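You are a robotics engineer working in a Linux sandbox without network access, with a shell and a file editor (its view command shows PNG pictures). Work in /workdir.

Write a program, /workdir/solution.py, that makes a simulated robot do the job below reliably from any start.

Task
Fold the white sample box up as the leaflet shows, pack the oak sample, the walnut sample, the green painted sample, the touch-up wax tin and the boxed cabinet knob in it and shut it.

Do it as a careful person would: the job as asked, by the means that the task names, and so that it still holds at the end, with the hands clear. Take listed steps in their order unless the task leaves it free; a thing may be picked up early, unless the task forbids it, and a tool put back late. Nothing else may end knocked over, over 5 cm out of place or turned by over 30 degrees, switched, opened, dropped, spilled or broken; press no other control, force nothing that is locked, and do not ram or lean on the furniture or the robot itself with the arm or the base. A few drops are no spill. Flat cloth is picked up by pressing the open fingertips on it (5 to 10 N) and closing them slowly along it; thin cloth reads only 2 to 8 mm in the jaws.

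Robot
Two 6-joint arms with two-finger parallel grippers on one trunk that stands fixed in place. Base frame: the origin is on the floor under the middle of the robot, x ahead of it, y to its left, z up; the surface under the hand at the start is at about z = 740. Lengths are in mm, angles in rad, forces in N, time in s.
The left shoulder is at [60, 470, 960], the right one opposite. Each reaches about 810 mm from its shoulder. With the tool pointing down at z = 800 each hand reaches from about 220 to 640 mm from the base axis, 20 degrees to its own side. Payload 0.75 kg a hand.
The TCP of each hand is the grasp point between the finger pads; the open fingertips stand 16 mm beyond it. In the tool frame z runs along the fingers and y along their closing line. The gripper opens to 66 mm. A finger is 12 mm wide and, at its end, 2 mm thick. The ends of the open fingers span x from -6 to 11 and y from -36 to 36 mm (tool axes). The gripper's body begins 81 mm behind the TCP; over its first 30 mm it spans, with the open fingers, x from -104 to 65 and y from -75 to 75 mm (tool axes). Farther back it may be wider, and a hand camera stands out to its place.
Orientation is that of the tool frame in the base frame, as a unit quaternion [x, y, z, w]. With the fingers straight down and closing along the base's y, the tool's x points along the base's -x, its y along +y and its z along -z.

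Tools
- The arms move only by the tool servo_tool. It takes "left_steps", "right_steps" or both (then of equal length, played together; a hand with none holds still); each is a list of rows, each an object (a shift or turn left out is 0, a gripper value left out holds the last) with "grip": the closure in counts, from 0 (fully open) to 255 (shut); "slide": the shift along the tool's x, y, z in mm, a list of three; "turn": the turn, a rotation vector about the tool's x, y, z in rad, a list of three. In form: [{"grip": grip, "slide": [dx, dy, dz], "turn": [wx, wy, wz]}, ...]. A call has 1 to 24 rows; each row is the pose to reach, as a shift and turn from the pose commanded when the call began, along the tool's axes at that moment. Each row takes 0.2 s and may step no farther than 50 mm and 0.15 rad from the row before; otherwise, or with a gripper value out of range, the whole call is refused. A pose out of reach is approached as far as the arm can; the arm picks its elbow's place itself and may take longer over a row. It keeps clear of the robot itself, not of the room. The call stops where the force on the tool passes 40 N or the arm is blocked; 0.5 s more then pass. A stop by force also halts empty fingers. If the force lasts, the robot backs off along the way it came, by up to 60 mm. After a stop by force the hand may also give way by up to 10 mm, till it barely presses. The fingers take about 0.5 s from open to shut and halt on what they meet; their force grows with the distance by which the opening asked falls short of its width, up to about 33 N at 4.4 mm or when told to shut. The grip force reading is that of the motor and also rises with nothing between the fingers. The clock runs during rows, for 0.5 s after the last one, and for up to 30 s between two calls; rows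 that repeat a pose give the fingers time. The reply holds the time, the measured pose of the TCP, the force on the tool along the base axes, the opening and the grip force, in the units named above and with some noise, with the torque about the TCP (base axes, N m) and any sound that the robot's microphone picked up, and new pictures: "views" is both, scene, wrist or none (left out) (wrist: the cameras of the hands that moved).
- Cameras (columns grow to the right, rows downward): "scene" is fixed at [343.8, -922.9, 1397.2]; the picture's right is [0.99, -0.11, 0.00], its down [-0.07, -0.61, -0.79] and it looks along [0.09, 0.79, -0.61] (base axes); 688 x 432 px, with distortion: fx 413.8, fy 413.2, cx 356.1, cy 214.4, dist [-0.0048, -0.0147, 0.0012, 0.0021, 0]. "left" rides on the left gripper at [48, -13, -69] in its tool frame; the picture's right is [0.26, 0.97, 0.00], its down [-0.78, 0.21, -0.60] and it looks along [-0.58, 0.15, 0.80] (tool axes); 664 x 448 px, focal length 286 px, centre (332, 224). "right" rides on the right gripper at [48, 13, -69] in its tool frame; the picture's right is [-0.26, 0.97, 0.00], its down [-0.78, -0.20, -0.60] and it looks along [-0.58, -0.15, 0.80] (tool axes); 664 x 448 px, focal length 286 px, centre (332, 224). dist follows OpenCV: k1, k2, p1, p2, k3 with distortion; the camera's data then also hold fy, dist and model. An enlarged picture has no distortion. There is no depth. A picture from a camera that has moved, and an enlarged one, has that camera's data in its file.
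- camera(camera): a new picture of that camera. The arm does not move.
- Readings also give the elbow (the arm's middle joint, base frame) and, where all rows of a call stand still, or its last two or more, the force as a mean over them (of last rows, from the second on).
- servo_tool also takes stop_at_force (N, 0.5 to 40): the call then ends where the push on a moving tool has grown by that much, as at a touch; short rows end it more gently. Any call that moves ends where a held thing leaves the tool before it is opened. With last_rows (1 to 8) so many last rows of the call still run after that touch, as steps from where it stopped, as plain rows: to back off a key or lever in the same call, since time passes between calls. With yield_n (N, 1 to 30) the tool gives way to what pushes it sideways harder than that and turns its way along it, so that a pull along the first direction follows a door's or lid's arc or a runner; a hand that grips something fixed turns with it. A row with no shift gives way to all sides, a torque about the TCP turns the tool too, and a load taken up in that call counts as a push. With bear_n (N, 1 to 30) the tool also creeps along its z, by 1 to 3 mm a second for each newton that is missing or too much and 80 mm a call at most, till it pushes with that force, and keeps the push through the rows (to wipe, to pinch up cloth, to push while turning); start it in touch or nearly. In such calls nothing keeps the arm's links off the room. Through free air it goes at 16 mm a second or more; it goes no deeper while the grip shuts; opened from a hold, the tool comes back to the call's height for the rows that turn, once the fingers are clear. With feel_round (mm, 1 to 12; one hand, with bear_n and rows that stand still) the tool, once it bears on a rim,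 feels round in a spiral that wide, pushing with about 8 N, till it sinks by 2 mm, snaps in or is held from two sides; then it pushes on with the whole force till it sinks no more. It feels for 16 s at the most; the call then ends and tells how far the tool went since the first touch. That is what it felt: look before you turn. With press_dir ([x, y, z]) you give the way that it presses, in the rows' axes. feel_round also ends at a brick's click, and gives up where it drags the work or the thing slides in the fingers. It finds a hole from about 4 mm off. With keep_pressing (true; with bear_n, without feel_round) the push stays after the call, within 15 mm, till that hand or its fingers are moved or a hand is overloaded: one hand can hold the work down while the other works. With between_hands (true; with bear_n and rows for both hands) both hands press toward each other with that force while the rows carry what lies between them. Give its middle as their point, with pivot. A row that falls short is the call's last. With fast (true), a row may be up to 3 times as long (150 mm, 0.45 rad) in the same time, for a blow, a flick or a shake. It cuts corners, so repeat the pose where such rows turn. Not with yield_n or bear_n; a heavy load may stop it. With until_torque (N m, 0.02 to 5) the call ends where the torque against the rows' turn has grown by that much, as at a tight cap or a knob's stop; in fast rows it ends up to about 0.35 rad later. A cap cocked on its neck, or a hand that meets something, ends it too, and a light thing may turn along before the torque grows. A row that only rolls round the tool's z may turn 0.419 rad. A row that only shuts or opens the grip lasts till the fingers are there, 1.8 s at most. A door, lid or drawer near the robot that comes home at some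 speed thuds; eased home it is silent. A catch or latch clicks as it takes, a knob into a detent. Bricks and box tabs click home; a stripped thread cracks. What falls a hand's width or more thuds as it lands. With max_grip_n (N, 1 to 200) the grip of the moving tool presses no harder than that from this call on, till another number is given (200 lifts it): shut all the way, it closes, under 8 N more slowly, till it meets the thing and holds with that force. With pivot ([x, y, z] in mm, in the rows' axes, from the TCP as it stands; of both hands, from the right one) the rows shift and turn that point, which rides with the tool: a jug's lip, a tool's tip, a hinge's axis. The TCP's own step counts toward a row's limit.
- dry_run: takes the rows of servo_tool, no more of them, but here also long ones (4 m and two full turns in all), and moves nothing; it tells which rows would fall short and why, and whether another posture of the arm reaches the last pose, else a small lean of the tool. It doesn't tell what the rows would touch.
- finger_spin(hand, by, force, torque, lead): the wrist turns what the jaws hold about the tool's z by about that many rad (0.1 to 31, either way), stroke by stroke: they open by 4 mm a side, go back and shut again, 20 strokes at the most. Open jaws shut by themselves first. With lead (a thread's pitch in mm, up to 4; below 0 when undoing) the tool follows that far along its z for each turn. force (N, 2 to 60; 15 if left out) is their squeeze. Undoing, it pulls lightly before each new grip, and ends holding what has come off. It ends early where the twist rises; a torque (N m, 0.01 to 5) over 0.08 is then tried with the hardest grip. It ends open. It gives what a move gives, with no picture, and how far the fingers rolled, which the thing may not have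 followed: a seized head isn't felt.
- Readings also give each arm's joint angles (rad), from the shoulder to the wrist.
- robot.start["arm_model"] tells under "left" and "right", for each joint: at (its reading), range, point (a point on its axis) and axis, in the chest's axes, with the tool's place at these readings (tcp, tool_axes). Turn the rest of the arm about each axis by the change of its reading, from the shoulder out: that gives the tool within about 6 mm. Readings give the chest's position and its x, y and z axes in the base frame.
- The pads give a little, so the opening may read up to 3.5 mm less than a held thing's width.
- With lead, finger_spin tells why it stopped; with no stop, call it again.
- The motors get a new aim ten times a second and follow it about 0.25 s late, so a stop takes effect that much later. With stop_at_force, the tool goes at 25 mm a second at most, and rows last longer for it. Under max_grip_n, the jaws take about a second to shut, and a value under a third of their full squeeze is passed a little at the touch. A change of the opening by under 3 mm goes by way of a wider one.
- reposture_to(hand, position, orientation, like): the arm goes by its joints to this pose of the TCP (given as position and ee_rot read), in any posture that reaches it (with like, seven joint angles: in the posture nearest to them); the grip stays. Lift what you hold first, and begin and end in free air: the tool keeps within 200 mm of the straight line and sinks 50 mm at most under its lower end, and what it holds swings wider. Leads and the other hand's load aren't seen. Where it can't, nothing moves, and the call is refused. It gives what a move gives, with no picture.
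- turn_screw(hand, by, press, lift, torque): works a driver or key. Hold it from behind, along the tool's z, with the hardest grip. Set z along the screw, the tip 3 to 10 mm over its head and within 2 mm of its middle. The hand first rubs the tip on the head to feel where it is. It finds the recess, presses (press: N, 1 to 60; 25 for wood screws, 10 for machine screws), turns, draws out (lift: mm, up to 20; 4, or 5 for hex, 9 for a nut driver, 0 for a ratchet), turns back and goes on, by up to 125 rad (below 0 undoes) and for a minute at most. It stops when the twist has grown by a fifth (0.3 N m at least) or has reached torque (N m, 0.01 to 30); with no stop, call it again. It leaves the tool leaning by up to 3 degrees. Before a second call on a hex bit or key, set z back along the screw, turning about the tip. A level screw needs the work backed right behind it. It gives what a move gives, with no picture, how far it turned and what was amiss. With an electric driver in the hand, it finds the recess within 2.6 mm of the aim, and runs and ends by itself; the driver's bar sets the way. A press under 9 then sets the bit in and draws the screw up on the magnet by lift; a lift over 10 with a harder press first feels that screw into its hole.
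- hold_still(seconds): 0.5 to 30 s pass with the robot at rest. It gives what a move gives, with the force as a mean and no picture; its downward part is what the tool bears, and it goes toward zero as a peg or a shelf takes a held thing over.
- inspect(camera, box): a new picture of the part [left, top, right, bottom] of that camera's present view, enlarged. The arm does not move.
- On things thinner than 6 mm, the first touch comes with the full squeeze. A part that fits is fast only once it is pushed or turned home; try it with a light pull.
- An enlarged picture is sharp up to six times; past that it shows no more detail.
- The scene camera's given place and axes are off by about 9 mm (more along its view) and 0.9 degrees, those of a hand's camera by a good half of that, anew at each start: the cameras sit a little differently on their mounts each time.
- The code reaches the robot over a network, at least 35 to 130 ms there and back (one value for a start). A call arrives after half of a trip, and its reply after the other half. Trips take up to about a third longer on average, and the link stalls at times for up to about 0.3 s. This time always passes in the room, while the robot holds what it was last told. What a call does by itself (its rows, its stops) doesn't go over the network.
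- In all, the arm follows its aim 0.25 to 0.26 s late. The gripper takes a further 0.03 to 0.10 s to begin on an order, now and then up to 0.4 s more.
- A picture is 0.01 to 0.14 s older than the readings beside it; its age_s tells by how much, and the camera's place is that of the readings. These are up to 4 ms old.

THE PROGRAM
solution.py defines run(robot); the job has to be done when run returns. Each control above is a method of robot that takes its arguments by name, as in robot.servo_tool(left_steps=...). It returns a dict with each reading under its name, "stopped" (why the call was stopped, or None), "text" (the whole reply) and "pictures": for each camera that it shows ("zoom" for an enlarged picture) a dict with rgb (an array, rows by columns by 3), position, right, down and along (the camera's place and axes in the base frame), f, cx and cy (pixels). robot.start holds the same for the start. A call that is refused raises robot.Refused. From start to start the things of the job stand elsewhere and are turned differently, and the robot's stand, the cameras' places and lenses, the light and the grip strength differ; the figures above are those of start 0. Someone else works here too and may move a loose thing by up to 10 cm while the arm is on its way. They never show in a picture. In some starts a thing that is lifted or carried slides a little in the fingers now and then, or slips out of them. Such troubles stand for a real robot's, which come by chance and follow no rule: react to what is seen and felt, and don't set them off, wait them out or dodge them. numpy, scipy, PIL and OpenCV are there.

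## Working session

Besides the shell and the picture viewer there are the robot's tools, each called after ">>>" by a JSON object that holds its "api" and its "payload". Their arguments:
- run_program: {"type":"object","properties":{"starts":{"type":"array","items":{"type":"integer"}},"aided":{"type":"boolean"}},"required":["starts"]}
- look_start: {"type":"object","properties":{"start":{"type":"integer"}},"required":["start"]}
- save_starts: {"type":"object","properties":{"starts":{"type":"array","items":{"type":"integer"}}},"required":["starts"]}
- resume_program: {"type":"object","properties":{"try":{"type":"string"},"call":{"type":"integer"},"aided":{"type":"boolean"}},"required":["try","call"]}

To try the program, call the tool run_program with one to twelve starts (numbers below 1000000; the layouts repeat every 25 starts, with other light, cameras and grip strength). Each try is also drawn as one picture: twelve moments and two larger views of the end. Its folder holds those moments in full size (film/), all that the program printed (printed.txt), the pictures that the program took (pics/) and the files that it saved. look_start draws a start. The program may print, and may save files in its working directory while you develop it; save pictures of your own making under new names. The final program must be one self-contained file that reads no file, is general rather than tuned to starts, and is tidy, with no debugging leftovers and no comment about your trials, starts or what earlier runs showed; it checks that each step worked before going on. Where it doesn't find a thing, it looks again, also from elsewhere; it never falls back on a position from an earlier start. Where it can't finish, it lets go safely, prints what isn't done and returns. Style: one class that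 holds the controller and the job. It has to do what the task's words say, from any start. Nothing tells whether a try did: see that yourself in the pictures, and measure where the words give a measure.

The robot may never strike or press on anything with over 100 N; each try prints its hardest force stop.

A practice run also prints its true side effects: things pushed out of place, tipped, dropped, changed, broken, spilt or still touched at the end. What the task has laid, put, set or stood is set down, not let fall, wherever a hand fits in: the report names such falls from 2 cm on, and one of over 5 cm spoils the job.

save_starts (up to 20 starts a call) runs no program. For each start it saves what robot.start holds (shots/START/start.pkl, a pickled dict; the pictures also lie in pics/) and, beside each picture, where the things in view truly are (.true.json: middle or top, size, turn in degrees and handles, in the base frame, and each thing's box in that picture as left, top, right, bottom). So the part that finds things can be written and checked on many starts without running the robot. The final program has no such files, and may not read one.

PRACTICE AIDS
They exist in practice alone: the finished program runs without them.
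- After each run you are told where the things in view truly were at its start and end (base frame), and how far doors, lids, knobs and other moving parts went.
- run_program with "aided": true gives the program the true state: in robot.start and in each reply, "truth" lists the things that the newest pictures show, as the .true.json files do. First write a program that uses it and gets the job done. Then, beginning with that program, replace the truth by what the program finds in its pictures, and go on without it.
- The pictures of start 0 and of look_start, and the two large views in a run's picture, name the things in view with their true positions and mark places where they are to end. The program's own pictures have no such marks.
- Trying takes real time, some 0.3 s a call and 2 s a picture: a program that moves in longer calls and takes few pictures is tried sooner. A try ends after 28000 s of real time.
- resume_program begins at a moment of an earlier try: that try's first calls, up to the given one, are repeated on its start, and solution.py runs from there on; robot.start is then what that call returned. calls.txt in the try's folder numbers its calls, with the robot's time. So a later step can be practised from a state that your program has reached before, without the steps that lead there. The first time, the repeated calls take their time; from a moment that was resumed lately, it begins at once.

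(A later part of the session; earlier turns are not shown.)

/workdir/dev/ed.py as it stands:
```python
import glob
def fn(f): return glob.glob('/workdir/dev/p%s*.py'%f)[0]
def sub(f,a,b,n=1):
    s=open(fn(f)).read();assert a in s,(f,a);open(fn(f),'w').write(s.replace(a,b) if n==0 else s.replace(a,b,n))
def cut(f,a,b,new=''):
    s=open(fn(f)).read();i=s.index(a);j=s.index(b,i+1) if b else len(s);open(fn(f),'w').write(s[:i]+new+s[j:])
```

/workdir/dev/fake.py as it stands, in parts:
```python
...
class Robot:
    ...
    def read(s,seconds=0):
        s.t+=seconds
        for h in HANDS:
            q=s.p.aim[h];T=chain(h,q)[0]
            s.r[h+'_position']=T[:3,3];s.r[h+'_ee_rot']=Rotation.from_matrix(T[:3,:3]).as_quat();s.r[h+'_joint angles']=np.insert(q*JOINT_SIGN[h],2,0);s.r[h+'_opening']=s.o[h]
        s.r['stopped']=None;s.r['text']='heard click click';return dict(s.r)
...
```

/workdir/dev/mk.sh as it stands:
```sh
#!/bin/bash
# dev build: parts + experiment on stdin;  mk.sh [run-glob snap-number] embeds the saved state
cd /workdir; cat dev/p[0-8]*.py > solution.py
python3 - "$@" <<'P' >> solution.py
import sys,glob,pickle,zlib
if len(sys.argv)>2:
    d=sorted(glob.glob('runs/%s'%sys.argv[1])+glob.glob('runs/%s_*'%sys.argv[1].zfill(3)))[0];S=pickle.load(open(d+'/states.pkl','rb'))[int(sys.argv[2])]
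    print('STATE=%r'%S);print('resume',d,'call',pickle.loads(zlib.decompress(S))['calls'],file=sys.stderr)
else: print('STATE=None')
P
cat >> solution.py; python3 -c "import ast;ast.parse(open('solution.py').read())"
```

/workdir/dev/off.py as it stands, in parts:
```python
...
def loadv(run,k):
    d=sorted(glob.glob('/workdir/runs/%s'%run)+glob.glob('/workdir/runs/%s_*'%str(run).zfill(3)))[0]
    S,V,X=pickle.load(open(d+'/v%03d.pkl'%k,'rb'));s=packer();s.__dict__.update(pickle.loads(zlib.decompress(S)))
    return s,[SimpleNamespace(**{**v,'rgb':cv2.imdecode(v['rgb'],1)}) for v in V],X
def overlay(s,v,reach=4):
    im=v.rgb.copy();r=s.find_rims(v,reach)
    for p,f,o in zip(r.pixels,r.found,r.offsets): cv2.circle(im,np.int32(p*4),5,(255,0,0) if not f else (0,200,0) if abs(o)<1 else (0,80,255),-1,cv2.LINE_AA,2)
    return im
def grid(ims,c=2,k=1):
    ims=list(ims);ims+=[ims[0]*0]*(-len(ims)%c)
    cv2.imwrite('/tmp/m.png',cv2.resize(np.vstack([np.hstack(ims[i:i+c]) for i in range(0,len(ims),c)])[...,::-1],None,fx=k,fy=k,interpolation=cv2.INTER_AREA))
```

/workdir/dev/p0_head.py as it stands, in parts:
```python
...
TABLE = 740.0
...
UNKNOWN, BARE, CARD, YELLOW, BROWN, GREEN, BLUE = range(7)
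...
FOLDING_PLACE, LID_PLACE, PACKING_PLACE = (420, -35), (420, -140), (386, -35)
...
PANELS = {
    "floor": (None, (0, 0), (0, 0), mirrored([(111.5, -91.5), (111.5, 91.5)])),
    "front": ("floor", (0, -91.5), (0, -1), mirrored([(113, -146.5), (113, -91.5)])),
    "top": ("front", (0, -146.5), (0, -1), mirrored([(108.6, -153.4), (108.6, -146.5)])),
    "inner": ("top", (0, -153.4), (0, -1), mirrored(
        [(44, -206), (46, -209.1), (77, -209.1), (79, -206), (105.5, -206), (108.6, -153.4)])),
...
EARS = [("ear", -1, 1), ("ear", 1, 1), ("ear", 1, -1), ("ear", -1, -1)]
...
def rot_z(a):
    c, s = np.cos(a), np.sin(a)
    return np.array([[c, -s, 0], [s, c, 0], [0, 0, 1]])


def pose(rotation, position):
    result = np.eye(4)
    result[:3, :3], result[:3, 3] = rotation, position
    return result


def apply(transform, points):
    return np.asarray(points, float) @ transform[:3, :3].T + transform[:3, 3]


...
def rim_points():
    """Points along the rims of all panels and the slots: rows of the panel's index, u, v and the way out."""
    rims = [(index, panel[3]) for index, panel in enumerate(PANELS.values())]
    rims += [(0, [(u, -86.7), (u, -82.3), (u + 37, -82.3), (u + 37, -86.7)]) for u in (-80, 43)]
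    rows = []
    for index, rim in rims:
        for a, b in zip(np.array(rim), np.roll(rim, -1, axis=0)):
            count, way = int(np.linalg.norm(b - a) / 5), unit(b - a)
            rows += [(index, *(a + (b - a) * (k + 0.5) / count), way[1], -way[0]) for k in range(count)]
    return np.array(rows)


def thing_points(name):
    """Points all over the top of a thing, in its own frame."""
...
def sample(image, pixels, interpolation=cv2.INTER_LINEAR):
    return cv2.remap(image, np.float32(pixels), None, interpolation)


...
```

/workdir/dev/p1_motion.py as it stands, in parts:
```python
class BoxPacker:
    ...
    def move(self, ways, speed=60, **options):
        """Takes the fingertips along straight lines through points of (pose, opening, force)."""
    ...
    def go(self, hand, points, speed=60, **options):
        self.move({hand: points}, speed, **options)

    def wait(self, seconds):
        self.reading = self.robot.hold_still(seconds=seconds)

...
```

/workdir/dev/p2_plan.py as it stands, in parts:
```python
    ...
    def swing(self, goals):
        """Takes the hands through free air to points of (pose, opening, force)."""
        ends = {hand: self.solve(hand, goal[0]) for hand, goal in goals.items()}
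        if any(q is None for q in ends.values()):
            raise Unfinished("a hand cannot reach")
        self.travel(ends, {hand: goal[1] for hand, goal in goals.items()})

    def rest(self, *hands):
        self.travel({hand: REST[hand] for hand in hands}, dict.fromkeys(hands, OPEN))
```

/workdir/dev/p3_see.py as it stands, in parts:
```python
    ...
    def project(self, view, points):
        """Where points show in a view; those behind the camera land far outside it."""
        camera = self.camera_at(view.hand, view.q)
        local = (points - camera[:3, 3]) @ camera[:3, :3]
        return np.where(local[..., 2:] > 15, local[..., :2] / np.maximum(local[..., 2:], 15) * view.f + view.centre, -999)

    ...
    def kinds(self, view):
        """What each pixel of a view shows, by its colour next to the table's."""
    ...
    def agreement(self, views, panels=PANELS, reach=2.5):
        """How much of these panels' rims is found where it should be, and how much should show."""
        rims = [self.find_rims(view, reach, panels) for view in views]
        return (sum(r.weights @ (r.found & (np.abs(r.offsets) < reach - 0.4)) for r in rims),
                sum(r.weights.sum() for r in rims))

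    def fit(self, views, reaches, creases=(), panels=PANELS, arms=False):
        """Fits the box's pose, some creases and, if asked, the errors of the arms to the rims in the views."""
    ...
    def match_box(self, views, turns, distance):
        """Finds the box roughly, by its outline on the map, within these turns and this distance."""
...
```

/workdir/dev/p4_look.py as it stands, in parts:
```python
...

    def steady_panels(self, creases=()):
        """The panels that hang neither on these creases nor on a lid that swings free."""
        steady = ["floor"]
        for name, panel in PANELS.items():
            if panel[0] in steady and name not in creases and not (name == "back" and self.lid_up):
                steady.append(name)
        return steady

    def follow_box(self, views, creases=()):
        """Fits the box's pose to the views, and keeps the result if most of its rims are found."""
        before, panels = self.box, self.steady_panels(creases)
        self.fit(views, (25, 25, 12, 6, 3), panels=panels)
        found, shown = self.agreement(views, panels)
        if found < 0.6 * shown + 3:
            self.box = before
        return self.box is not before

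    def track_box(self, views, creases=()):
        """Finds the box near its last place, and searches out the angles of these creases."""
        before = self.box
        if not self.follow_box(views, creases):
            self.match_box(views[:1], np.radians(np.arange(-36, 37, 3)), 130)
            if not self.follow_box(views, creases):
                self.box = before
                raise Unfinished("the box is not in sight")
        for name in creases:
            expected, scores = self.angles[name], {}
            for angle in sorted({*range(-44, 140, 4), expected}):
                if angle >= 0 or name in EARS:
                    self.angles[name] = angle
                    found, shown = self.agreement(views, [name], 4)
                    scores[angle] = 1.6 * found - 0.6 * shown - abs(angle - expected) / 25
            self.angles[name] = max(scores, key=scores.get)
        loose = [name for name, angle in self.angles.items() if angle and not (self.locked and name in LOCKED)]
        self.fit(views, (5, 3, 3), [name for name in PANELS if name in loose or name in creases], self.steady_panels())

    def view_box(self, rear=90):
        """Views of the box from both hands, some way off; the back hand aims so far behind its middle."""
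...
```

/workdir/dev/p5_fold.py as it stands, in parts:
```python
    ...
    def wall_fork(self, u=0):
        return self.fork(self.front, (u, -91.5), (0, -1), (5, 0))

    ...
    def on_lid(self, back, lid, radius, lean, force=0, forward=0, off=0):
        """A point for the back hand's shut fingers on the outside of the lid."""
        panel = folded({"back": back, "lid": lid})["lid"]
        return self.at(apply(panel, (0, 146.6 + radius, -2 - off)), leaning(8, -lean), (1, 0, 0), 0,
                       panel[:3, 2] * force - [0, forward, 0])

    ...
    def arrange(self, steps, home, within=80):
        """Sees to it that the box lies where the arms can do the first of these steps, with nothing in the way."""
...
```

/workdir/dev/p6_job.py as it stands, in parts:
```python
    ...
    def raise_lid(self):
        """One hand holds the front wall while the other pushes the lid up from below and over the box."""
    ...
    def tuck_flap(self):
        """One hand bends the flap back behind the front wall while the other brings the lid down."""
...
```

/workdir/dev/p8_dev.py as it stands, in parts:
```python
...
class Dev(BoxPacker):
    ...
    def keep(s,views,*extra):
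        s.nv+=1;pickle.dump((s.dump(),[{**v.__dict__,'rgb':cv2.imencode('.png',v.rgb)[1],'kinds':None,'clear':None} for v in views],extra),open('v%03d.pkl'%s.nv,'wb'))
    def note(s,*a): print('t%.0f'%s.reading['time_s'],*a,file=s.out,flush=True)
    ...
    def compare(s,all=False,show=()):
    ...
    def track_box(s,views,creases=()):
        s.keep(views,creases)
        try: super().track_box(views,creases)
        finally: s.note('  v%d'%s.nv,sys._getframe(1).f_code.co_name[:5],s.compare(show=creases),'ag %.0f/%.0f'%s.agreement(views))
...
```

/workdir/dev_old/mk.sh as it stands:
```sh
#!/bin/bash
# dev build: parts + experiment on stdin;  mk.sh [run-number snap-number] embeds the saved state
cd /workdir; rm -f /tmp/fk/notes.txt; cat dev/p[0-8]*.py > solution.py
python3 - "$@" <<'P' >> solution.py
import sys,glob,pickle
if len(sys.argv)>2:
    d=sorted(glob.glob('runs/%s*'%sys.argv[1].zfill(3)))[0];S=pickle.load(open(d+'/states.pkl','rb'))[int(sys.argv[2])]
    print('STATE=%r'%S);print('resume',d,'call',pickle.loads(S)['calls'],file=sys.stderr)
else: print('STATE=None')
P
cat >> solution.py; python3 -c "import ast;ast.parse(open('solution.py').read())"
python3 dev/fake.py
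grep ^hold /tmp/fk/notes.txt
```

```bash
cd /workdir/dev; cat p6_job.py; cat /tmp/t.py; cat fake.py fa.sh
```

```text
    # ------------------------------------------------------------------ handling the things

    def hand_for(self, name):
        return min(HANDS, key=lambda hand: np.linalg.norm(self.things[name][:3, 3] - SHOULDER[hand]))

    def other_things(self, name):
        return np.vstack([[(0, 0, 0)]] + [apply(place, thing_points(other))
                                          for other, place in self.things.items() if other != name])

    def find_thing(self, name):
        """Looks for a thing where it should be, from several sides, and then all over the table."""
        if name in self.things:
            near, target = self.hand_for(name), self.things[name][:3, 3]
            for hand, *manner in ((near, 150, 5), (near, 210, 15, 15, 40), (OTHER[near], 170, 15), (near, 210, 15, -15, -40)):
                if name in self.note_things(self.look({hand: self.viewpoint(hand, target, *manner)})):
                    return
        if name not in self.note_things(self.overview()):
            raise Unfinished(f"the {name} is not in sight")

    def free_place(self, name, keep_off, dragged=False):
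        """A place on the table for a thing, in easy reach and away from these points and from all else."""
        start, places = self.things[name][:3, 3], GROUND[::3, ::3].reshape(-1, 3)
        places = places[np.abs(np.linalg.norm((places - SHOULDER[self.hand_for(name)])[:, :2], axis=1) - 395) < 125]
        others = np.vstack([self.other_things(name), apply(self.box, self.card_rim())])

        def distance(places, points):
            return cdist(places[:, :2], points[:, :2]).min(axis=1)

        rooms = [distance(places, others) - 65, distance(places, keep_off) - 60, self.leaflet_room(places) - 90,
                 [self.on_table(place) - 60 for place in places], places[:, 0] - PEDESTAL_EDGE - 100]
        if dragged:
            rooms += [np.linalg.norm(places - start, axis=1) - 30]
            rooms += [2 * distance(start + t * (places - start), others) - 70 for t in np.linspace(0.2, 0.9, 8)]
        return places[np.argmax(np.minimum(np.min(rooms, axis=0), 10) - 0.03 * np.linalg.norm(places - start, axis=1))]

    def fetch(self, name, keep_off):
        """Draws a thing that the jaws cannot take to a free place, with the fingertips pressed on its top."""
        self.find_thing(name)
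        hand, start, height = self.hand_for(name), self.things[name], THINGS[name][3]
        way = self.free_place(name, keep_off, True) - start[:3, 3]

        def on_top(manner, *stations):
            return [(pointing(hand, start[:3, 3] + t * way + (height + z + manner[0] / 12) * UP, *manner), 0,
                     along * unit(way) - down * UP) for t, z, down, along in stations]

        def worth(manner):
            margin = self.margin(hand, on_top(manner, (0, 50, 0, 0), (0, 0, 0, 0), (1, 0, 0, 0)))
            return min(margin, 12) - np.abs(manner).sum() / 100

        best = max(product(range(0, 66, 5), (-20, 0, 20), (-90, 0, 90)), key=worth)
        self.swing({hand: on_top(best, (0, 50, 0, 0))[0]})
        self.go(hand, on_top(best, (0, 10, 0, 0), (0, 0, 0, 0), (0, 0, 4, 0), (0.05, 0, 4, 2), (1, 0, 4, 2),
                             (1, 0, 0, 0), (1, 50, 0, 0)), 50)
        self.things[name] = pose(start[:3, :3], start[:3, 3] + way)
        self.find_thing(name)

    def plan_carry(self, name, goals, rise):
        """A grip that suits both ends, the thing's pose for that grip and the best of these goals; or None."""
        hand, obstacles, width, options = self.hand_for(name), self.obstacles(name), THINGS[name][2], []

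        def rated(places, manner, opening):
            for place in places:
                found = self.survey(hand, [gripping(place, manner, z, opening) for z in (0, rise)])
                worth = min(found[1], 3 * self.apart(found[0], obstacles) + 15, 15) if found else 0
                if worth > 0:
                    yield worth, place

        for manner in product((0, 10, 20, 30, 38), (0, 180)):
            ends = product(rated(alike(name, self.things[name]), manner, width + 14), rated(goals, manner, width + 6))
            options += [(a + b - manner[0] / 6 - manner[1] / 90 - 2 * gap(start, goal)[1], manner, start, goal)
                        for (a, start), (b, goal) in ends]
        for _, manner, start, goal in sorted(options, key=lambda option: -option[0]):
            way = [gripping(blend(start, goal, t), manner, rise) for t in np.linspace(0, 1, 9)]
            if self.margin(hand, [hovering(start, manner)] + way) > 0:
                return manner, start, goal
        return None

    def carry(self, name, plan, rise):
        """Picks a thing up and sets it down as planned, unless a last look shows that it has gone from its place."""
        hand, width, (manner, expected, goal) = self.hand_for(name), THINGS[name][2], plan
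        self.swing({hand: hovering(expected, manner)})
        if name not in self.note_things(self.pictures(hand)):
            self.find_thing(name)
            self.swing({hand: hovering(expected, manner)})
        start = min(alike(name, self.things[name]), key=lambda place: gap(place, expected)[1])
        if not close(start, expected, 15, 0.2):
            return
        self.go(hand, [gripping(start, manner, 26, width + 14)], 100)
        self.settle(hand, 1.5)
        self.go(hand, [gripping(start, manner, 0, width + 14)] + [gripping(start, manner)] * 5, max_grip_n=20)
        place = start
        try:
            if abs(self.jaws(hand) - width) < 7:
                self.go(hand, [gripping(start, manner, rise)], 100)
                self.go(hand, [gripping(blend(start, goal, t), manner, rise) for t in (0.5, 1, 1)], 200)
                place = goal
                self.go(hand, [gripping(goal, manner, 28)], 100)
                self.settle(hand, 1.5)
        except Unfinished:
            if self.jaws(hand) < 10:
                self.things[name] = pose(start[:3, :3], [*self.tip(hand)[:2, 3], TABLE])
                raise
            self.lift(hand, rise)
            self.go(hand, [gripping(place, manner, rise)], 100)
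        self.things[name] = place
        opening = min(OPEN, max(width, self.jaws(hand)) + 6)
        self.go(hand, [gripping(place, manner, -1)] * 2 + [gripping(place, manner, z, opening) for z in (-1, -1, -1, 25)])
        self.lift(hand)
        self.find_thing(name)

    def move_thing(self, name, goals, rise, keep_off):
        """Carries a thing to one of these poses, or else draws it to where it can be taken."""
        if np.abs(self.aim[OTHER[self.hand_for(name)]] - REST[OTHER[self.hand_for(name)]]).max() > 0.1:
            self.rest(OTHER[self.hand_for(name)])
        plan = self.plan_carry(name, goals, rise)
        if plan:
            self.carry(name, plan, rise)
        else:
            self.fetch(name, keep_off)

    def make_way(self, balls):
        """Sets those things aside that are in the way of these balls."""
        work = apply(self.box_at(*FOLDING_PLACE), list(product(range(-190, 191, 20), range(-300, 391, 15), [0])))
        keep_off = np.vstack([work, balls[balls[:, 2] - balls[:, 3] < TABLE + 40, :3]])

        def in_the_way(name):
            return self.apart(balls, apply(self.things[name], thing_points(name))) < 10

        def set_aside(name):
            place = self.free_place(name, keep_off)
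            self.move_thing(name, [pose(rot_z(k * np.pi / 4), place) for k in range(8)],
                            CARRY_HEIGHT if any(self.angles.values()) else 36, keep_off)
            return not in_the_way(name)

        for name in self.nearest_first(self.things):
            if in_the_way(name):
                self.attempt(f"setting the {name} aside", lambda: set_aside(name), 5)

    def nearest_first(self, names):
        return sorted(names, key=lambda name: np.linalg.norm(self.things[name][:3, 3] - SHOULDER[self.hand_for(name)]))

    def packed(self, name):
        points = apply(np.linalg.inv(self.box) @ self.things[name], thing_points(name))
        return np.all(np.abs(points[:, :2] + [0, 3]) < [113, 85])

    def spot_for(self, name, u, v, along):
        """The pose in the box, near a planned one, that leaves most room for a thing and the fingers beside it."""
        half = np.array(THINGS[name][1:3]) / 2
        frame = rot_z(np.arctan2(along[1], along[0]))[:2, :2]
        spots = np.array(list(product(range(-90, 91, 2), range(-60, 61, 2))))
        others = apply(np.linalg.inv(self.box), self.other_things(name))[:, :2]
        beside = (np.abs((spots[:, None] - others) @ frame) - half - [3, 7]).max(axis=2).min(axis=1)
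        walls = ([108, 82] - np.abs(spots - [0, 6]) - np.abs(frame @ (half + [8, 24]))).min(axis=1)
        spot = spots[np.argmax(np.minimum(beside, 4) + np.minimum(walls, 0) / 2 - 0.6 * np.linalg.norm(spots - [u, v], axis=1) ** 0.7)]
        way = self.box[:2, :2] @ along
        return pose(rot_z(np.arctan2(way[1], way[0])), apply(self.box, [*spot, 3]))

    def stow(self, name):
        """Sets a thing down in the box."""
        if not self.packed(name):
            size = THINGS[name][1:]
            slot = SLOTS[size][sum(self.packed(other) for other in THINGS if THINGS[other][1:] == size)]
            self.move_thing(name, alike(name, self.spot_for(name, *slot)), CARRY_HEIGHT, apply(self.box, self.card_rim()))
        return self.packed(name)

    def pack(self):
        """Packs all things, and then counts them in the box."""
        for name in THINGS:
            if name not in self.things:
                self.find_thing(name)
        over_lid = sum(self.hand_for(name) == self.back for name in THINGS) > 2
        self.arrange(["lid"], (PACKING_PLACE[0], PACKING_PLACE[1] + 30 * over_lid), 15)
        for name in self.nearest_first(THINGS):
            self.attempt(f"packing the {name}", lambda: self.stow(name), 7)
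        for name in THINGS.keys() - self.watch_box():
            self.find_thing(name)
        return all(map(self.packed, THINGS))

    # ------------------------------------------------------------------ shutting

    def lift_lid(self):
        """Lifts the flat lid by its flap, so far that it stays a little off the table."""
        self.swing({self.back: self.on_flap(0, 36, 95)})
        self.go(self.back, [self.on_flap(0, 36)] + [self.on_flap(0, 0)] * 5, max_grip_n=12)
        self.go(self.back, [self.on_flap(rise, 0) for rise in np.linspace(0, 60, 6)], 100)
        self.wait(3)
        held = self.jaws(self.back) > 1
        self.go(self.back, [self.on_flap(42, 0), self.on_flap(25, 0), *[self.on_flap(25, 36)] * 2, self.on_flap(25, 36, 73)], 100)
        if not held:
            raise Unfinished("the lid's flap is not in the jaws")
        self.angles["back"], self.lid_up = 25, True

    def raise_lid(self):
        """One hand holds the front wall while the other pushes the lid up from below and over the box."""
        front, back, wall = self.front, self.back, self.wall_fork()
        self.grip_wall(200, 10)
        if not self.lid_up:
            self.lift_lid()
        self.swing({back: self.on_lid(25, 0, 260, 30)})
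        self.angles.update(back=50, lid=40)
        self.go(back, [self.on_lid(5, 0, 205, 50), self.on_lid(5, 0, 150, 50), self.on_lid(12, 0, 135, 65)]
                + [self.on_lid(*angles, 140, 78, 1) for angles in np.linspace((22, 0), (88, 10), 6)], 100)
        self.go(front, [wall(2, 30, 0, 10, opening=0), *[wall(12, 30, 0, 30)] * 2, wall(12, 75, 0, 30)], 100)
        self.go(front, [wall(50, 70, -30, 10), wall(20, 35, -50, 0), wall(6, 30, -50, 0)], 100)
        self.go(back, [self.on_lid(90, angle, 155, 84 - angle / 2, 1.5) for angle in (15, 30, 45, 60, 68)], 80)
        self.wait(3)

    def tuck_flap(self):
        """One hand bends the flap back behind the front wall while the other brings the lid down."""
        front, back, wall = self.front, self.back, self.wall_fork()

        def against(lid, flap, depth=34, force=0, off=0):
            place = apply(folded({"back": 90, "lid": lid, "flap": flap})["flap"], (0, 319.7 + depth, -off))
            push = force * unit([0, 91.5, 50] - place)
            return wall(-91.5 - place[1], place[2], -62, 0, push[1], -push[2])

        self.go(back, [self.on_lid(90, 60, 110, 50, 1.5), self.on_lid(90, 60, 55, 45, 3)], 80)
        self.go(front, [wall(50, 60, -55, 0), against(60, 63, off=25)], 100)
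        self.settle(front)
        self.move({front: [against(60, 63), against(61, 70, 34, 1), against(63, 80, 34, 2), against(65, 92, 34, 3.5),
                           against(67, 102, 34, 4.5), against(72, 102, 34, 4.5), against(76, 101, 32, 4.5),
                           against(77, 95, 28, 2), against(77, 90, 28, off=25)],
                   back: [self.on_lid(90, lid, 55, 45, force, forward) for lid, force, forward in (
                       (60, 3, 0), (61, 3, 0), (63, 3, 0.5), (65, 3, 1.5), (67, 3, 2), (72, 3, 2), (76, 3, 2),
                       (78, 4, 0), (84, 6, 0))]}, 40)
        self.go(front, [wall(10, 100, -40, 0), wall(-25, 110, -30, 0)])

    def shut(self):
        """Shuts the lid with its wings and its flap inside, presses it flush, and sees that it stays so."""
        front, back, wall = self.front, self.back, self.wall_fork()
        self.arrange(["lid"], PACKING_PLACE)
        self.raise_lid()
        self.tuck_flap()
        self.go(front, [wall(-25, 62, -30, 0, 0, 2), wall(-25, 59, -30, 0, 0, 2)])
        self.wait(4)
        flush = self.tip(front)[2, 3] < TABLE + 65
        self.move({front: [wall(-25, 75, -30, 0), wall(60, 130, -30, 0)],
                   back: [self.on_lid(90, 90, 55, 45, off=25), self.on_lid(90, 90, -130, 45, off=80)]}, 100)
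        self.wait(5)
        return flush and self.looks_shut()

    def looks_shut(self):
        """Tells whether the lid, left to itself, lies level on the box."""
        sprung = dict(self.angles)
        for rear in (40, 120):
            views = self.view_box(rear)
            self.angles, self.lid_up = {**sprung, "back": 88, "lid": 92, "flap": 88}, False
            if self.follow_box(views):
                self.fit(views, (8, 5, 3), ["lid"])
                found, shown = self.agreement(views, ["lid"], 4)
                if found > 0.6 * shown and self.angles["lid"] > 88:
                    return True
            self.angles, self.lid_up = dict(sprung), True
        return False

    # ------------------------------------------------------------------ the job

    def let_go(self):
        """Opens the jaws a little and takes the hands straight up."""
        for hand in HANDS:
            with suppress(Unfinished):
                self.play({hand: [(self.aim[hand], min(OPEN, self.jaws(hand) + 12), NO_FORCE)] * 3})
                self.lift(hand, 110)

    def attempt(self, what, step, tries=4, creases=()):
        """Repeats a step till it tells that it has worked, with a fresh look after any trouble."""
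        trouble = None
        for _ in range(tries):
            try:
                if trouble:
                    self.watch_box(creases)
                trouble = None
                if step():
                    return
            except Unfinished as error:
                trouble = error
                self.let_go()
        raise Unfinished(f"{what} did not work" + (f": {trouble}" if trouble else ""))

    def fold(self, steps, home):
        """Does the first of these folds."""
        self.arrange(steps, home)
        if steps[0] == "inner":
            return self.roll_front()
        return self.fold_ear(steps[0]) if steps[0] in EARS else self.fold_flap(steps[0])

    def stages(self):
        """The job as rows of what is done, the step that does it, its tries, and the creases that it bends."""
        yield "finding the blank", self.get_bearings, 3, ()
        for steps, home in (SIDES + EARS + ["inner"], FOLDING_PLACE), (WINGS + ["flap"], LID_PLACE):
            for index, name in enumerate(steps):
                yield (f"folding {title(name)}", partial(self.fold, steps[index:], home), 5,
                       FRONT_WALL if name == "inner" else [name])
        yield "packing the things", self.pack, 3, ()
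        yield "shutting the lid", self.shut, 5, ()

    def run(self):
        stages = list(self.stages())
        try:
            while stages:
                self.attempt(*stages[0])
                del stages[0]
            print("The box is folded up, packed and shut.")
        except Unfinished as trouble:
            print(f"Stopped, as {trouble}. Not done: {', '.join(stage[0] for stage in stages)}.")
            self.let_go()
        with suppress(Unfinished):
            self.rest(*HANDS)
exec(open('/workdir/dev/off.py').read())
s,V,X=loadv(72,67);s.angles.update(back=88,lid=92,flap=88);print(s.follow_box(V),s.agreement(V),s.box[:2,3]);s.fit(V,(8,5,3),['lid']);print(s.agreement(V,['lid'],4),s.angles['lid'])
grid([overlay(s,v) for v in V],2,1.1)
s,V,X=loadv(71,66);s.lid_up=True;s.track_box(V);print(s.box[:2,3],s.agreement(V,s.steady_panels()))
s.lid_up=False;s.angles.update(back=88,lid=92,flap=88);print(s.follow_box(V),s.agreement(V),s.agreement(V,['lid'],4))
for r,k in((68,8),(68,19),(70,23),(70,25),(70,27),(70,29),(71,39),(71,44),(71,47),(71,64)):
    s,V,X=loadv(r,k);s.track_box(V,X[0]);print(k,[round(s.angles[n]) for n in X[0]],'%.0f/%.0f'%s.agreement(V),end='; ')
# kinematic stand-in for the whole job: python3 fake.py layout...
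exec(open('/workdir/dev/off.py').read())
import traceback
class Robot:
    class Refused(Exception): pass
    def __init__(s):
        s.start=pickle.load(open('/workdir/shots/13/start.pkl','rb'));s.r=dict(s.start);s.q={};s.o={};s.t=0
        for h in HANDS: s.q[h]=np.delete(s.r[h+'_joint angles'],2)*JOINT_SIGN[h];s.o[h]=66
        s.T={h:chain(h,s.q[h])[0] for h in HANDS}
    def servo_tool(s,**a):
        T0=dict(s.T);p=s.p
        for i in range(len(a.get('left_steps') or a['right_steps'])):
            s.t+=.2
            for h in HANDS:
                if h+'_steps' in a:
                    r=a[h+'_steps'][i];s.T[h]=T0[h]@pose(turn(r['turn']),r['slide']);s.o[h]=66*(1-r['grip']/255);Q=postures(h,s.T[h])
                    if Q: s.q[h]=min(Q,key=lambda q:abs(q-s.q[h]).sum())
                    else: p.warn('cmd',-1)
        s.t+=.7;return s.read()
    def read(s,seconds=0):
        s.t+=seconds
        for h in HANDS:
            q=s.p.aim[h];T=chain(h,q)[0]
            s.r[h+'_position']=T[:3,3];s.r[h+'_ee_rot']=Rotation.from_matrix(T[:3,:3]).as_quat();s.r[h+'_joint angles']=np.insert(q*JOINT_SIGN[h],2,0);s.r[h+'_opening']=s.o[h]
        s.r['stopped']=None;s.r['text']='heard click click';return dict(s.r)
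    hold_still=read
class Fake(BoxPacker):
    def warn(s,k,v):
        f=sys._getframe(2)
        while f.f_code.co_name in('play','move','go','servo_tool','swing_joints','travel','swing'): f=f.f_back
        k=(k,s.what,f.f_code.co_name);s.W[k]=min(s.W.get(k,99),round(v))
    def play(s,tracks,**k):
        free=sys._getframe(1).f_code.co_name=='swing_joints';O=s.obstacles()
        for i in range(len(list(tracks.values())[0])):
            B={h:s.balls(h,*(tracks[h][i][:2] if h in tracks else(s.aim[h],s.opening[h]))) for h in HANDS}
            for n,v,lim in(('hands',s.apart(*B.values()),3),('room',min(s.room(B[h]) for h in tracks),-2),('card',min(s.apart(B[h],O) for h in tracks) if free else 99,2)):
                if v<lim: s.warn(n,v)
        super().play(tracks,**k)
    def pictures(s,*h): s.play({x:[(s.aim[x],OPEN,NO_FORCE)] for x in h});return list(h)
    def track_box(s,v,c=()):
        if not v: raise Unfinished('no view')
    def note_things(s,v): return list(THINGS) if v else []
    def jaws(s,h): return 49
    def get_bearings(s):
        n=s.layout;c,a=BP[n][:2];s.box=pose(rot_z(a)@np.diag([np.sign(np.cos(a)),1,1]),[*c,TABLE]);s.back,s.front=HANDS[::int(np.sign(np.cos(a)))]
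        e={1:176,5:232,10:188,21:276,22:188}.get(n,np.clip(apply(s.box,(0,80,0))[0]-190,175,280))
        s.table=np.float32([[(e,-560)],[(e+700,-560)],[(e+700,620)],[(e,620)]]);s.leaflet=pose(np.eye(3),[e+440,0,TABLE])
        s.things={k:pose(rot_z(np.radians(t['yaw'])),[*t['centre'][:2],TABLE]) for k,t in IT[n].items()};s.rest(*HANDS);return True
    def attempt(s,what,step,*a):
        old=getattr(s,"what","");s.what=what.replace('folding the ','').replace('packing the ','')[:14]
        def f():
            try: return step()
            except Unfinished as e: s.L.append('!!%s: %s'%(s.what,e));raise
        super().attempt(what,f,*a);s.what=old
    def tow_box(s,g): super().tow_box(g);s.L.append('T')
    def drag_box(s,g): super().drag_box(g);g=g[-1];s.L.append('D(%s %.0f %.0f %.0f)'%(''.join(w[0] for w in s.what.split()),*g[:2,3],np.degrees(np.arcsin(g[1,0]))))
    def fetch(s,n,k): super().fetch(n,k);s.L.append('fetch-'+n[:3])
    def carry(s,n,p,r): super().carry(n,p,r);s.L.append(('' if s.packed(n) else 'park-')+n[:3]+str(p[0][0])+('f' if p[0][1] else ''))
if __name__=='__main__':
  for n in map(int,sys.argv[1:]):
    r=Robot();s=Fake(r);r.p=s;s.layout=n;s.W={};s.L=[];t=time.time();s.run()
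    print(n,'sim %.0f cpu %.0f'%(r.t,time.time()-t),' '.join(s.L),' '.join('%s/%s/%s:%d'%(*k,v) for k,v in s.W.items()))
#!/bin/bash
cd /workdir/dev; export OMP_NUM_THREADS=1; (python3 fake.py 0 1 2 3 4 5 6 7 8 9 10 11 12 > /tmp/a.txt 2>&1 &  python3 fake.py 13 14 15 16 17 18 19 20 21 22 23 24 > /tmp/b.txt 2>&1; wait); cat /tmp/a.txt /tmp/b.txt | grep -v "^The box is" | sed 's/D([^)]*)/D/g' | cut -c1-${1:-250}
```

```bash
cat > /tmp/t2.py <<'E'
exec(open('/workdir/dev/off.py').read())
s,V,X=loadv(71,66);s.lid_up=True
print(s.box[:2,3],{k:round(v) for k,v in s.angles.items()})
s.box=pose(rot_z(np.radians(6)),[377,-70,TABLE])
P=s.steady_panels()
s.fit(V,(12,6,3),panels=P);print(s.box[:2,3],s.agreement(V,P))
for n in P: print(n,'%.1f/%.1f'%s.agreement(V,[n]))
ims=[overlay(s,v) for v in V]
s,V,X=loadv(71,64);s.track_box(V)
for n in PANELS: print(n,'%.1f/%.1f'%s.agreement(V,[n]),end='; ')
ims+=[overlay(s,v) for v in V]
grid(ims,2,1.1)
E
python3 /tmp/t2.py
```

```text
[392.08 -39.48] {'floor': 0, 'front': 90, 'top': 83, 'inner': 97, 'back': 25, 'lid': 0, 'flap': 60, ('side', 1): 90, ('wing', 1): 100, ('ear', 1, 1): 86, ('ear', 1, -1): 90, ('side', -1): 90, ('wing', -1): 96, ('ear', -1, 1): 97, ('ear', -1, -1): 90}
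[378.99 -72.68] (np.float64(31.243312363012848), np.float64(54.62972955585859))
floor 1.5/3.6
front 0.0/0.0
top 7.7/15.0
inner 0.0/0.0
('side', 1) 21.4/23.6
('ear', 1, 1) 0.6/3.8
('ear', 1, -1) 0.0/0.0
('side', -1) 0.0/0.9
('ear', -1, 1) 0.1/7.8
('ear', -1, -1) 0.0/0.0
floor 1.1/6.7; front 0.3/1.0; top 9.2/18.1; inner 0.0/0.0; back 8.6/8.6; lid 2.3/2.9; flap 14.1/14.1; ('side', 1) 22.5/22.9; ('wing', 1) 26.4/27.4; ('ear', 1, 1) 0.0/3.6; ('ear', 1, -1) 0.0/1.3; ('side', -1) 0.0/0.0; ('wing', -1) 0.0/0.0; ('ear', -1, 1) 0.0/6.6; ('ear', -1, -1) 0.0/1.0; 
```

View /tmp/m.png

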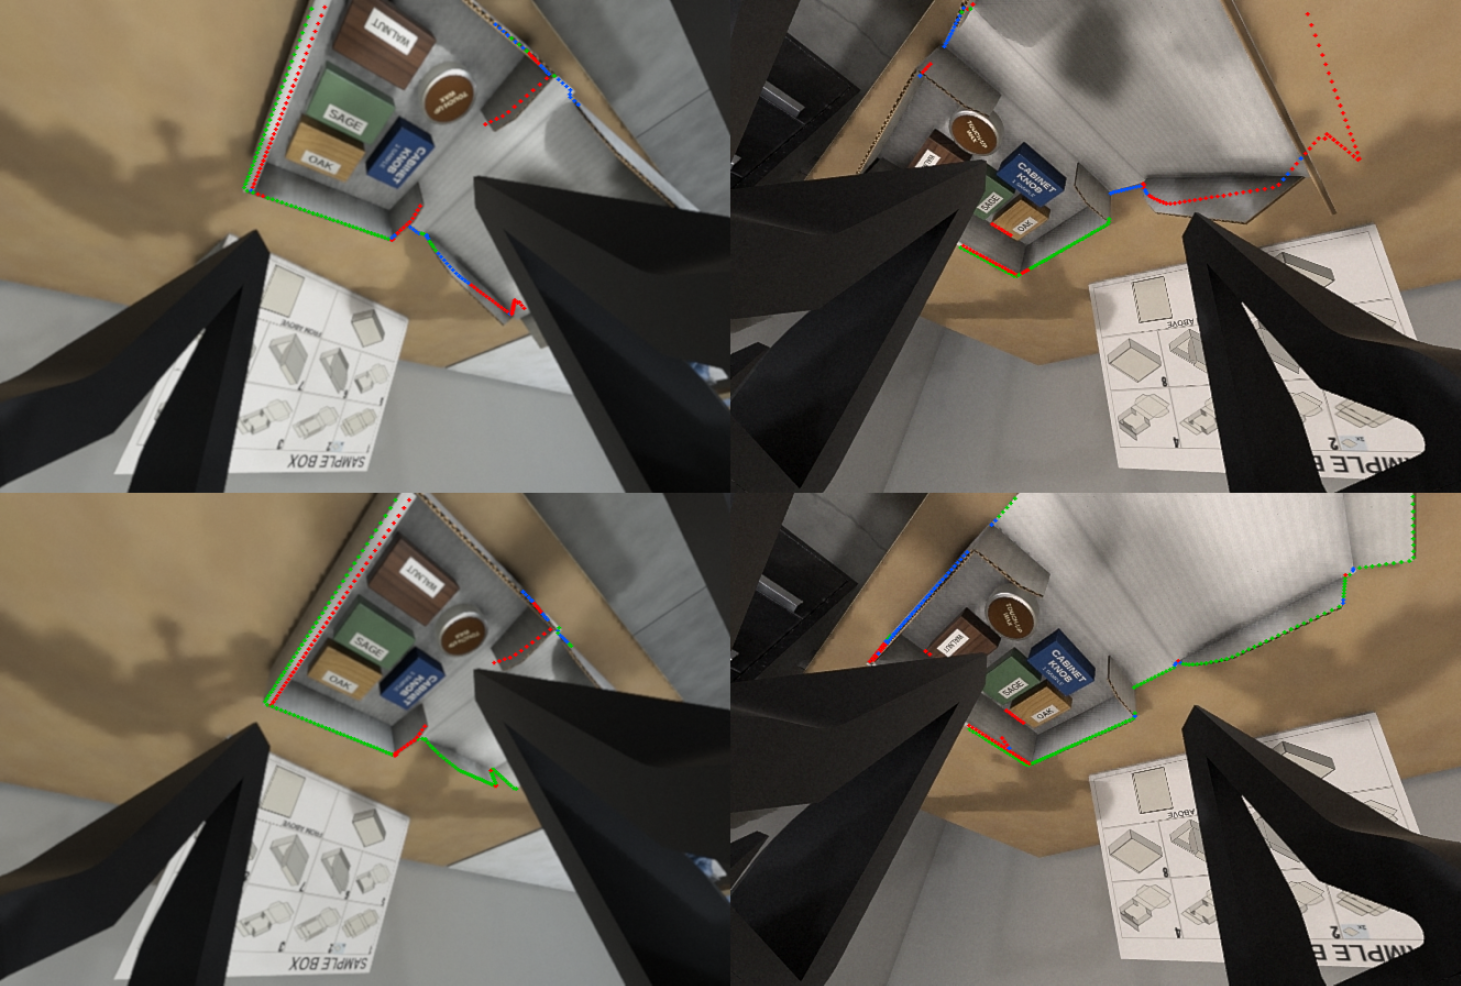

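```bash
cd /workdir/dev; python3 - <<'E'
exec(open('ed.py').read())
sub(0,"""    return np.array(rows)


def thing_points""","""    return np.array([row for row in rows if (row[0], row[4]) != (list(PANELS).index("top"), -1)])


def thing_points""")
cut(4,"    def steady_panels","    def track_box",'''    def steady_panels(self, creases=()):
        """The panels that hang neither on these creases nor on a lid that swings free, and are not in deep shade."""
        steady = ["floor"]
        for name, panel in PANELS.items():
            if panel[0] in steady and name not in creases and not (name == "back" and self.lid_up):
                steady.append(name)
        return [name for name in steady if not (self.locked and name in EARS + ["floor"])]

    def follow_box(self, views, panels=None):
        """Fits the box's pose to the views, and keeps the result if most of these panels' rims are found."""
        before, panels = self.box, panels or self.steady_panels()
        self.fit(views, (25, 25, 12, 6, 3), panels=panels)
        found, shown = self.agreement(views, panels)
        if found < 0.6 * shown + 3:
            self.box = before
        return self.box is not before

''')
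sub(4,"""        before = self.box
        if not self.follow_box(views, creases):
            self.match_box(views[:1], np.radians(np.arange(-36, 37, 3)), 130)
            if not self.follow_box(views, creases):""","""        before, panels = self.box, self.steady_panels(creases)
        if not self.follow_box(views, panels):
            self.match_box(views[:1], np.radians(np.arange(-36, 37, 3)), 130)
            if not self.follow_box(views, panels):""")
E
cat > /tmp/t.py <<'E'
exec(open('/workdir/dev/off.py').read())
def shut(s,V):
    s.lid_up=False;s.angles.update(back=88,lid=92,flap=88);b=s.box
    s.fit(V,(25,25,12,6),panels=['lid','top']);s.fit(V,(8,5,3),['lid'],['lid','top'])
    pts=apply(s.box,list(product(range(-90,91,10),range(-70,71,10),[57])))
    k=np.concatenate([sample(s.kinds(v),s.project(v,pts)[None],cv2.INTER_NEAREST)[0] for v in V])
    print('shut test',s.box[:2,3],'%.0f/%.0f'%s.agreement(V,['lid'],4),'%.0f/%.0f'%s.agreement(V,['top'],4),s.angles['lid'],np.bincount(k,minlength=7))
s,V,X=loadv(72,67);shut(s,V);ims=[overlay(s,v) for v in V]
grid(ims,2,1.1)
s,V,X=loadv(71,66);s.lid_up=True;s.track_box(V);print(s.box[:2,3],s.agreement(V,s.steady_panels()));shut(s,V)
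s,V,X=loadv(71,64);shut(s,V)
for r,k in((68,8),(68,19),(70,23),(70,25),(70,27),(70,29),(71,39),(71,44),(71,47),(71,64)):
    s,V,X=loadv(r,k);s.track_box(V,X[0]);print(k,[round(s.angles[n]) for n in X[0]],'%.0f/%.0f'%s.agreement(V),end='; ')
E
python3 /tmp/t.py
```

```text
shut test [389.39 -40.2 ] 29/38 10/10 93.23453236199275 [ 66   0 504   0   0   0   0]
[378.99 -72.67] (np.float64(29.07754603753326), np.float64(32.1742965635742))
shut test [374.18 -74.45] 19/35 6/6 89.66916779575963 [173  18 238  38  36  32  35]
shut test [383.57 -40.07] 20/39 7/7 88.70014541063013 [160  22 239  34  33  39  43]
8 [82, -21, 0] 149/165; 19 [85, -12, -12] 164/171; 23 [81, 93] 181/192; 25 [74, 82] 161/174; 27 [85, 87] 144/155; 29 [83, 90] 126/140; 39 [95] 79/91; 44 [100] 78/89; 47 [59] 81/93; 64 [] 85/105; 
```

View /tmp/m.png

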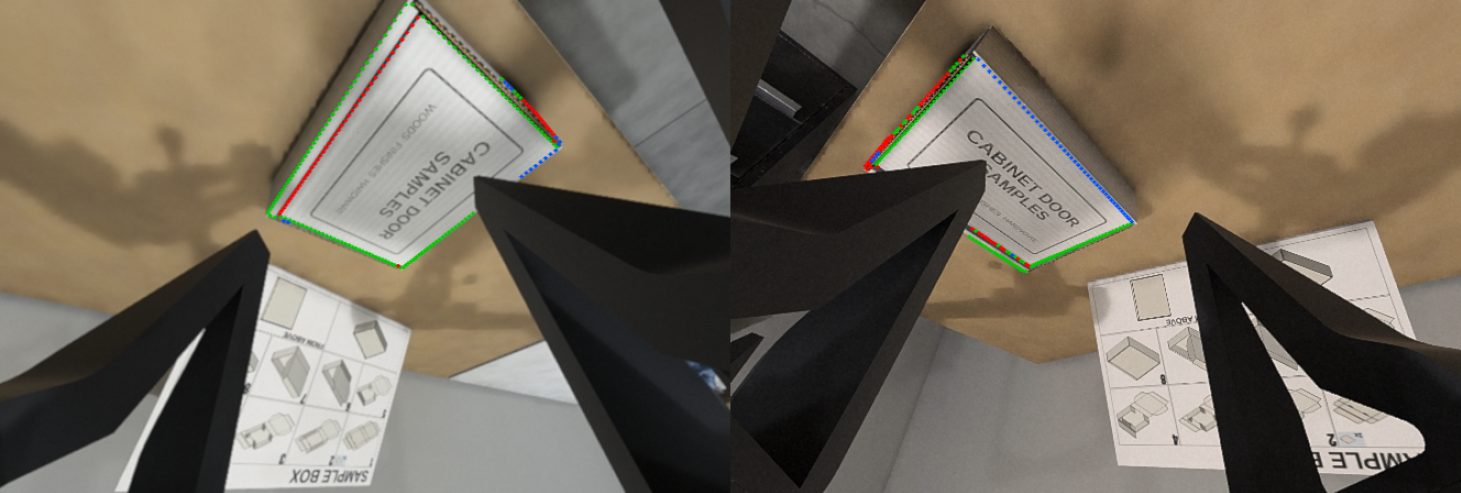

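```bash
cd /workdir/dev; python3 - <<'E'
exec(open('ed.py').read())
cut(6,"    def shut(self)","    # ------------------------------------------------------------------ the job",'''    def shut(self):
        """Shuts the lid with its wings and its flap inside, presses it flush, and sees that it stays so."""
        front, back = self.front, self.back
        tucked = self.angles["lid"] > 80
        if tucked:
            self.rest(back)
            self.swing({front: self.wall_fork()(-25, 110, -30, 0)})
        else:
            self.arrange(["lid"], PACKING_PLACE)
            self.raise_lid()
            self.tuck_flap()
        wall = self.wall_fork()
        self.go(front, [wall(-25, z, -30, 0, 0, 5 if tucked else 2) for z in (62, 59)])
        self.wait(4)
        away = {front: [wall(-25, 75, -30, 0), wall(60, 130, -30, 0)]}
        if not tucked:
            away[back] = [self.on_lid(90, 90, 55, 45, off=25), self.on_lid(90, 90, -130, 45, off=80)]
        self.move(away, 100)
        self.wait(5)
        self.watch_lid()
        return self.angles["lid"] > 89

    def watch_lid(self):
        """Looks how the lid lies when left to itself; it has sprung open if the things show or the wall's top is hidden."""
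        sprung, views = (self.box, dict(self.angles)), self.view_box(40)
        self.angles.update(back=88, lid=92, flap=88)
        self.fit(views, (25, 25, 12, 6), panels=["lid", "top"])
        self.fit(views, (8, 5, 3), ["lid"], ["lid", "top"])
        lid = apply(self.box, list(product(range(-90, 91, 10), range(-70, 71, 10), [57])))
        kinds = np.hstack([sample(self.kinds(view), self.project(view, lid)[None], cv2.INTER_NEAREST) for view in views])
        found, shown = self.agreement(views, ["top"], 4)
        if np.mean(kinds > CARD) > 0.05 or found < 0.3 * shown - 1:
            self.box, self.angles = sprung
            self.track_box(views)

''')
E
sed -i 's/^    def note_things(s,v)/    def follow_box(s,v,p=None): return True\n    def watch_lid(s): s.view_box(40);s.angles.update(back=88,lid=92,flap=88)\n    def note_things(s,v)/' fake.py; time ./fa.sh 200
```

```text
0 sim 598 cpu 14 park-tou10 D D T T wal0 gre0 box10 tou0 oak20f 
1 sim 614 cpu 16 D park-wal0 D T T T tou0 oak0 box10 wal0 gre0 
2 sim 648 cpu 17 D D T T T park-tou0 tou0 wal0 box10 oak0 fetch-gre gre0 room/green painted /fetch:-35
3 sim 593 cpu 13 park-box0 D D T T oak0 wal0 box10 tou0 gre10 
4 sim 661 cpu 18 park-oak0 park-wal38 D D D T T T tou0 oak10 wal0 box10 gre30 
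5 sim 682 cpu 17 park-oak20 D D T T park-oak0 oak30 tou10 wal10 fetch-box fetch-box fetch-box fetch-box fetch-box box38 gre0 
6 sim 652 cpu 12 D park-gre0 D park-oak0 T T T wal0 tou0 gre0 oak0 fetch-box box10 room/boxed cabinet /fetch:-16
7 sim 593 cpu 10 park-wal0 D T T wal0 tou0 gre0 oak30 fetch-box box10 
8 sim 608 cpu 12 park-box0 D D T T wal0 box10 oak0 tou10 fetch-gre gre0 
9 sim 664 cpu 14 park-box0 D park-oak0 D T T T oak0 box10 wal0 tou0 fetch-gre gre0 room/green painted /fetch:-19
10 sim 652 cpu 17 D park-oak0 park-gre0 D T T T oak0 tou0 gre0 box10 fetch-wal wal0 room/walnut sample/fetch:-63
11 sim 608 cpu 16 park-tou0 D D T T park-tou0 tou0 oak0 wal0 box10 gre0 
12 sim 577 cpu 13 D T T oak0 wal0 box10 gre0 fetch-tou tou0 
13 sim 649 cpu 15 D park-oak0 park-gre0 D T T park-box0 oak0 box10 tou0 gre0 fetch-wal wal0 
14 sim 613 cpu 15 park-box0 D D T T T oak0 tou0 wal0 gre0 box10 
15 sim 584 cpu 15 D D T T gre0 oak0 wal0 tou20 fetch-box box10 
16 sim 593 cpu 12 D D park-wal0 T T tou0 wal0 gre0 oak0 box10 
17 sim 593 cpu 15 park-wal0 D D T T wal0 tou0 oak0 gre10 box10 
18 sim 613 cpu 13 park-box0 park-tou10 D D T T wal0 tou0 box10 oak0 gre30 
19 sim 646 cpu 13 park-box0 D D T T T park-box0 oak0 box10 wal0 tou0 gre0 
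20 sim 671 cpu 12 park-oak0 park-box0 park-wal0 D D T T T oak0 tou0 box10 wal0 fetch-gre gre0 
21 sim 602 cpu 12 park-tou0 D D T T gre0 tou0 oak0 box10 wal20 
22 sim 660 cpu 14 park-tou0 park-box0 D D T T T park-tou0 tou0 wal0 box10 oak0 fetch-gre gre0 room/green painted /fetch:-36
23 sim 604 cpu 15 park-tou0 D D T T oak0 tou0 box10 wal10 fetch-gre gre0 
24 sim 601 cpu 16 park-box0 D D T T oak0 box10 gre0 tou0 wal10 
real	3m9.863s
user	5m51.458s
sys	0m1.975s
```

```bash
cd /workdir/dev; python3 - <<'E'
exec(open('ed.py').read())
cut(8,"    def looks_shut","    def note_things","""    def watch_lid(s):
        super().watch_lid();s.note('  v%d shut?'%s.nv,s.compare(show=['back','lid','flap']))
    def view_box(s,*a):
        V=super().view_box(*a)
        if sys._getframe(1).f_code.co_name=='watch_lid': s.keep(V,())
        return V
""")
E
./mk.sh <<'E'
def run(robot): s=Dev(robot);s.limit=5;s.run()
E
```

```text
(no output)
```

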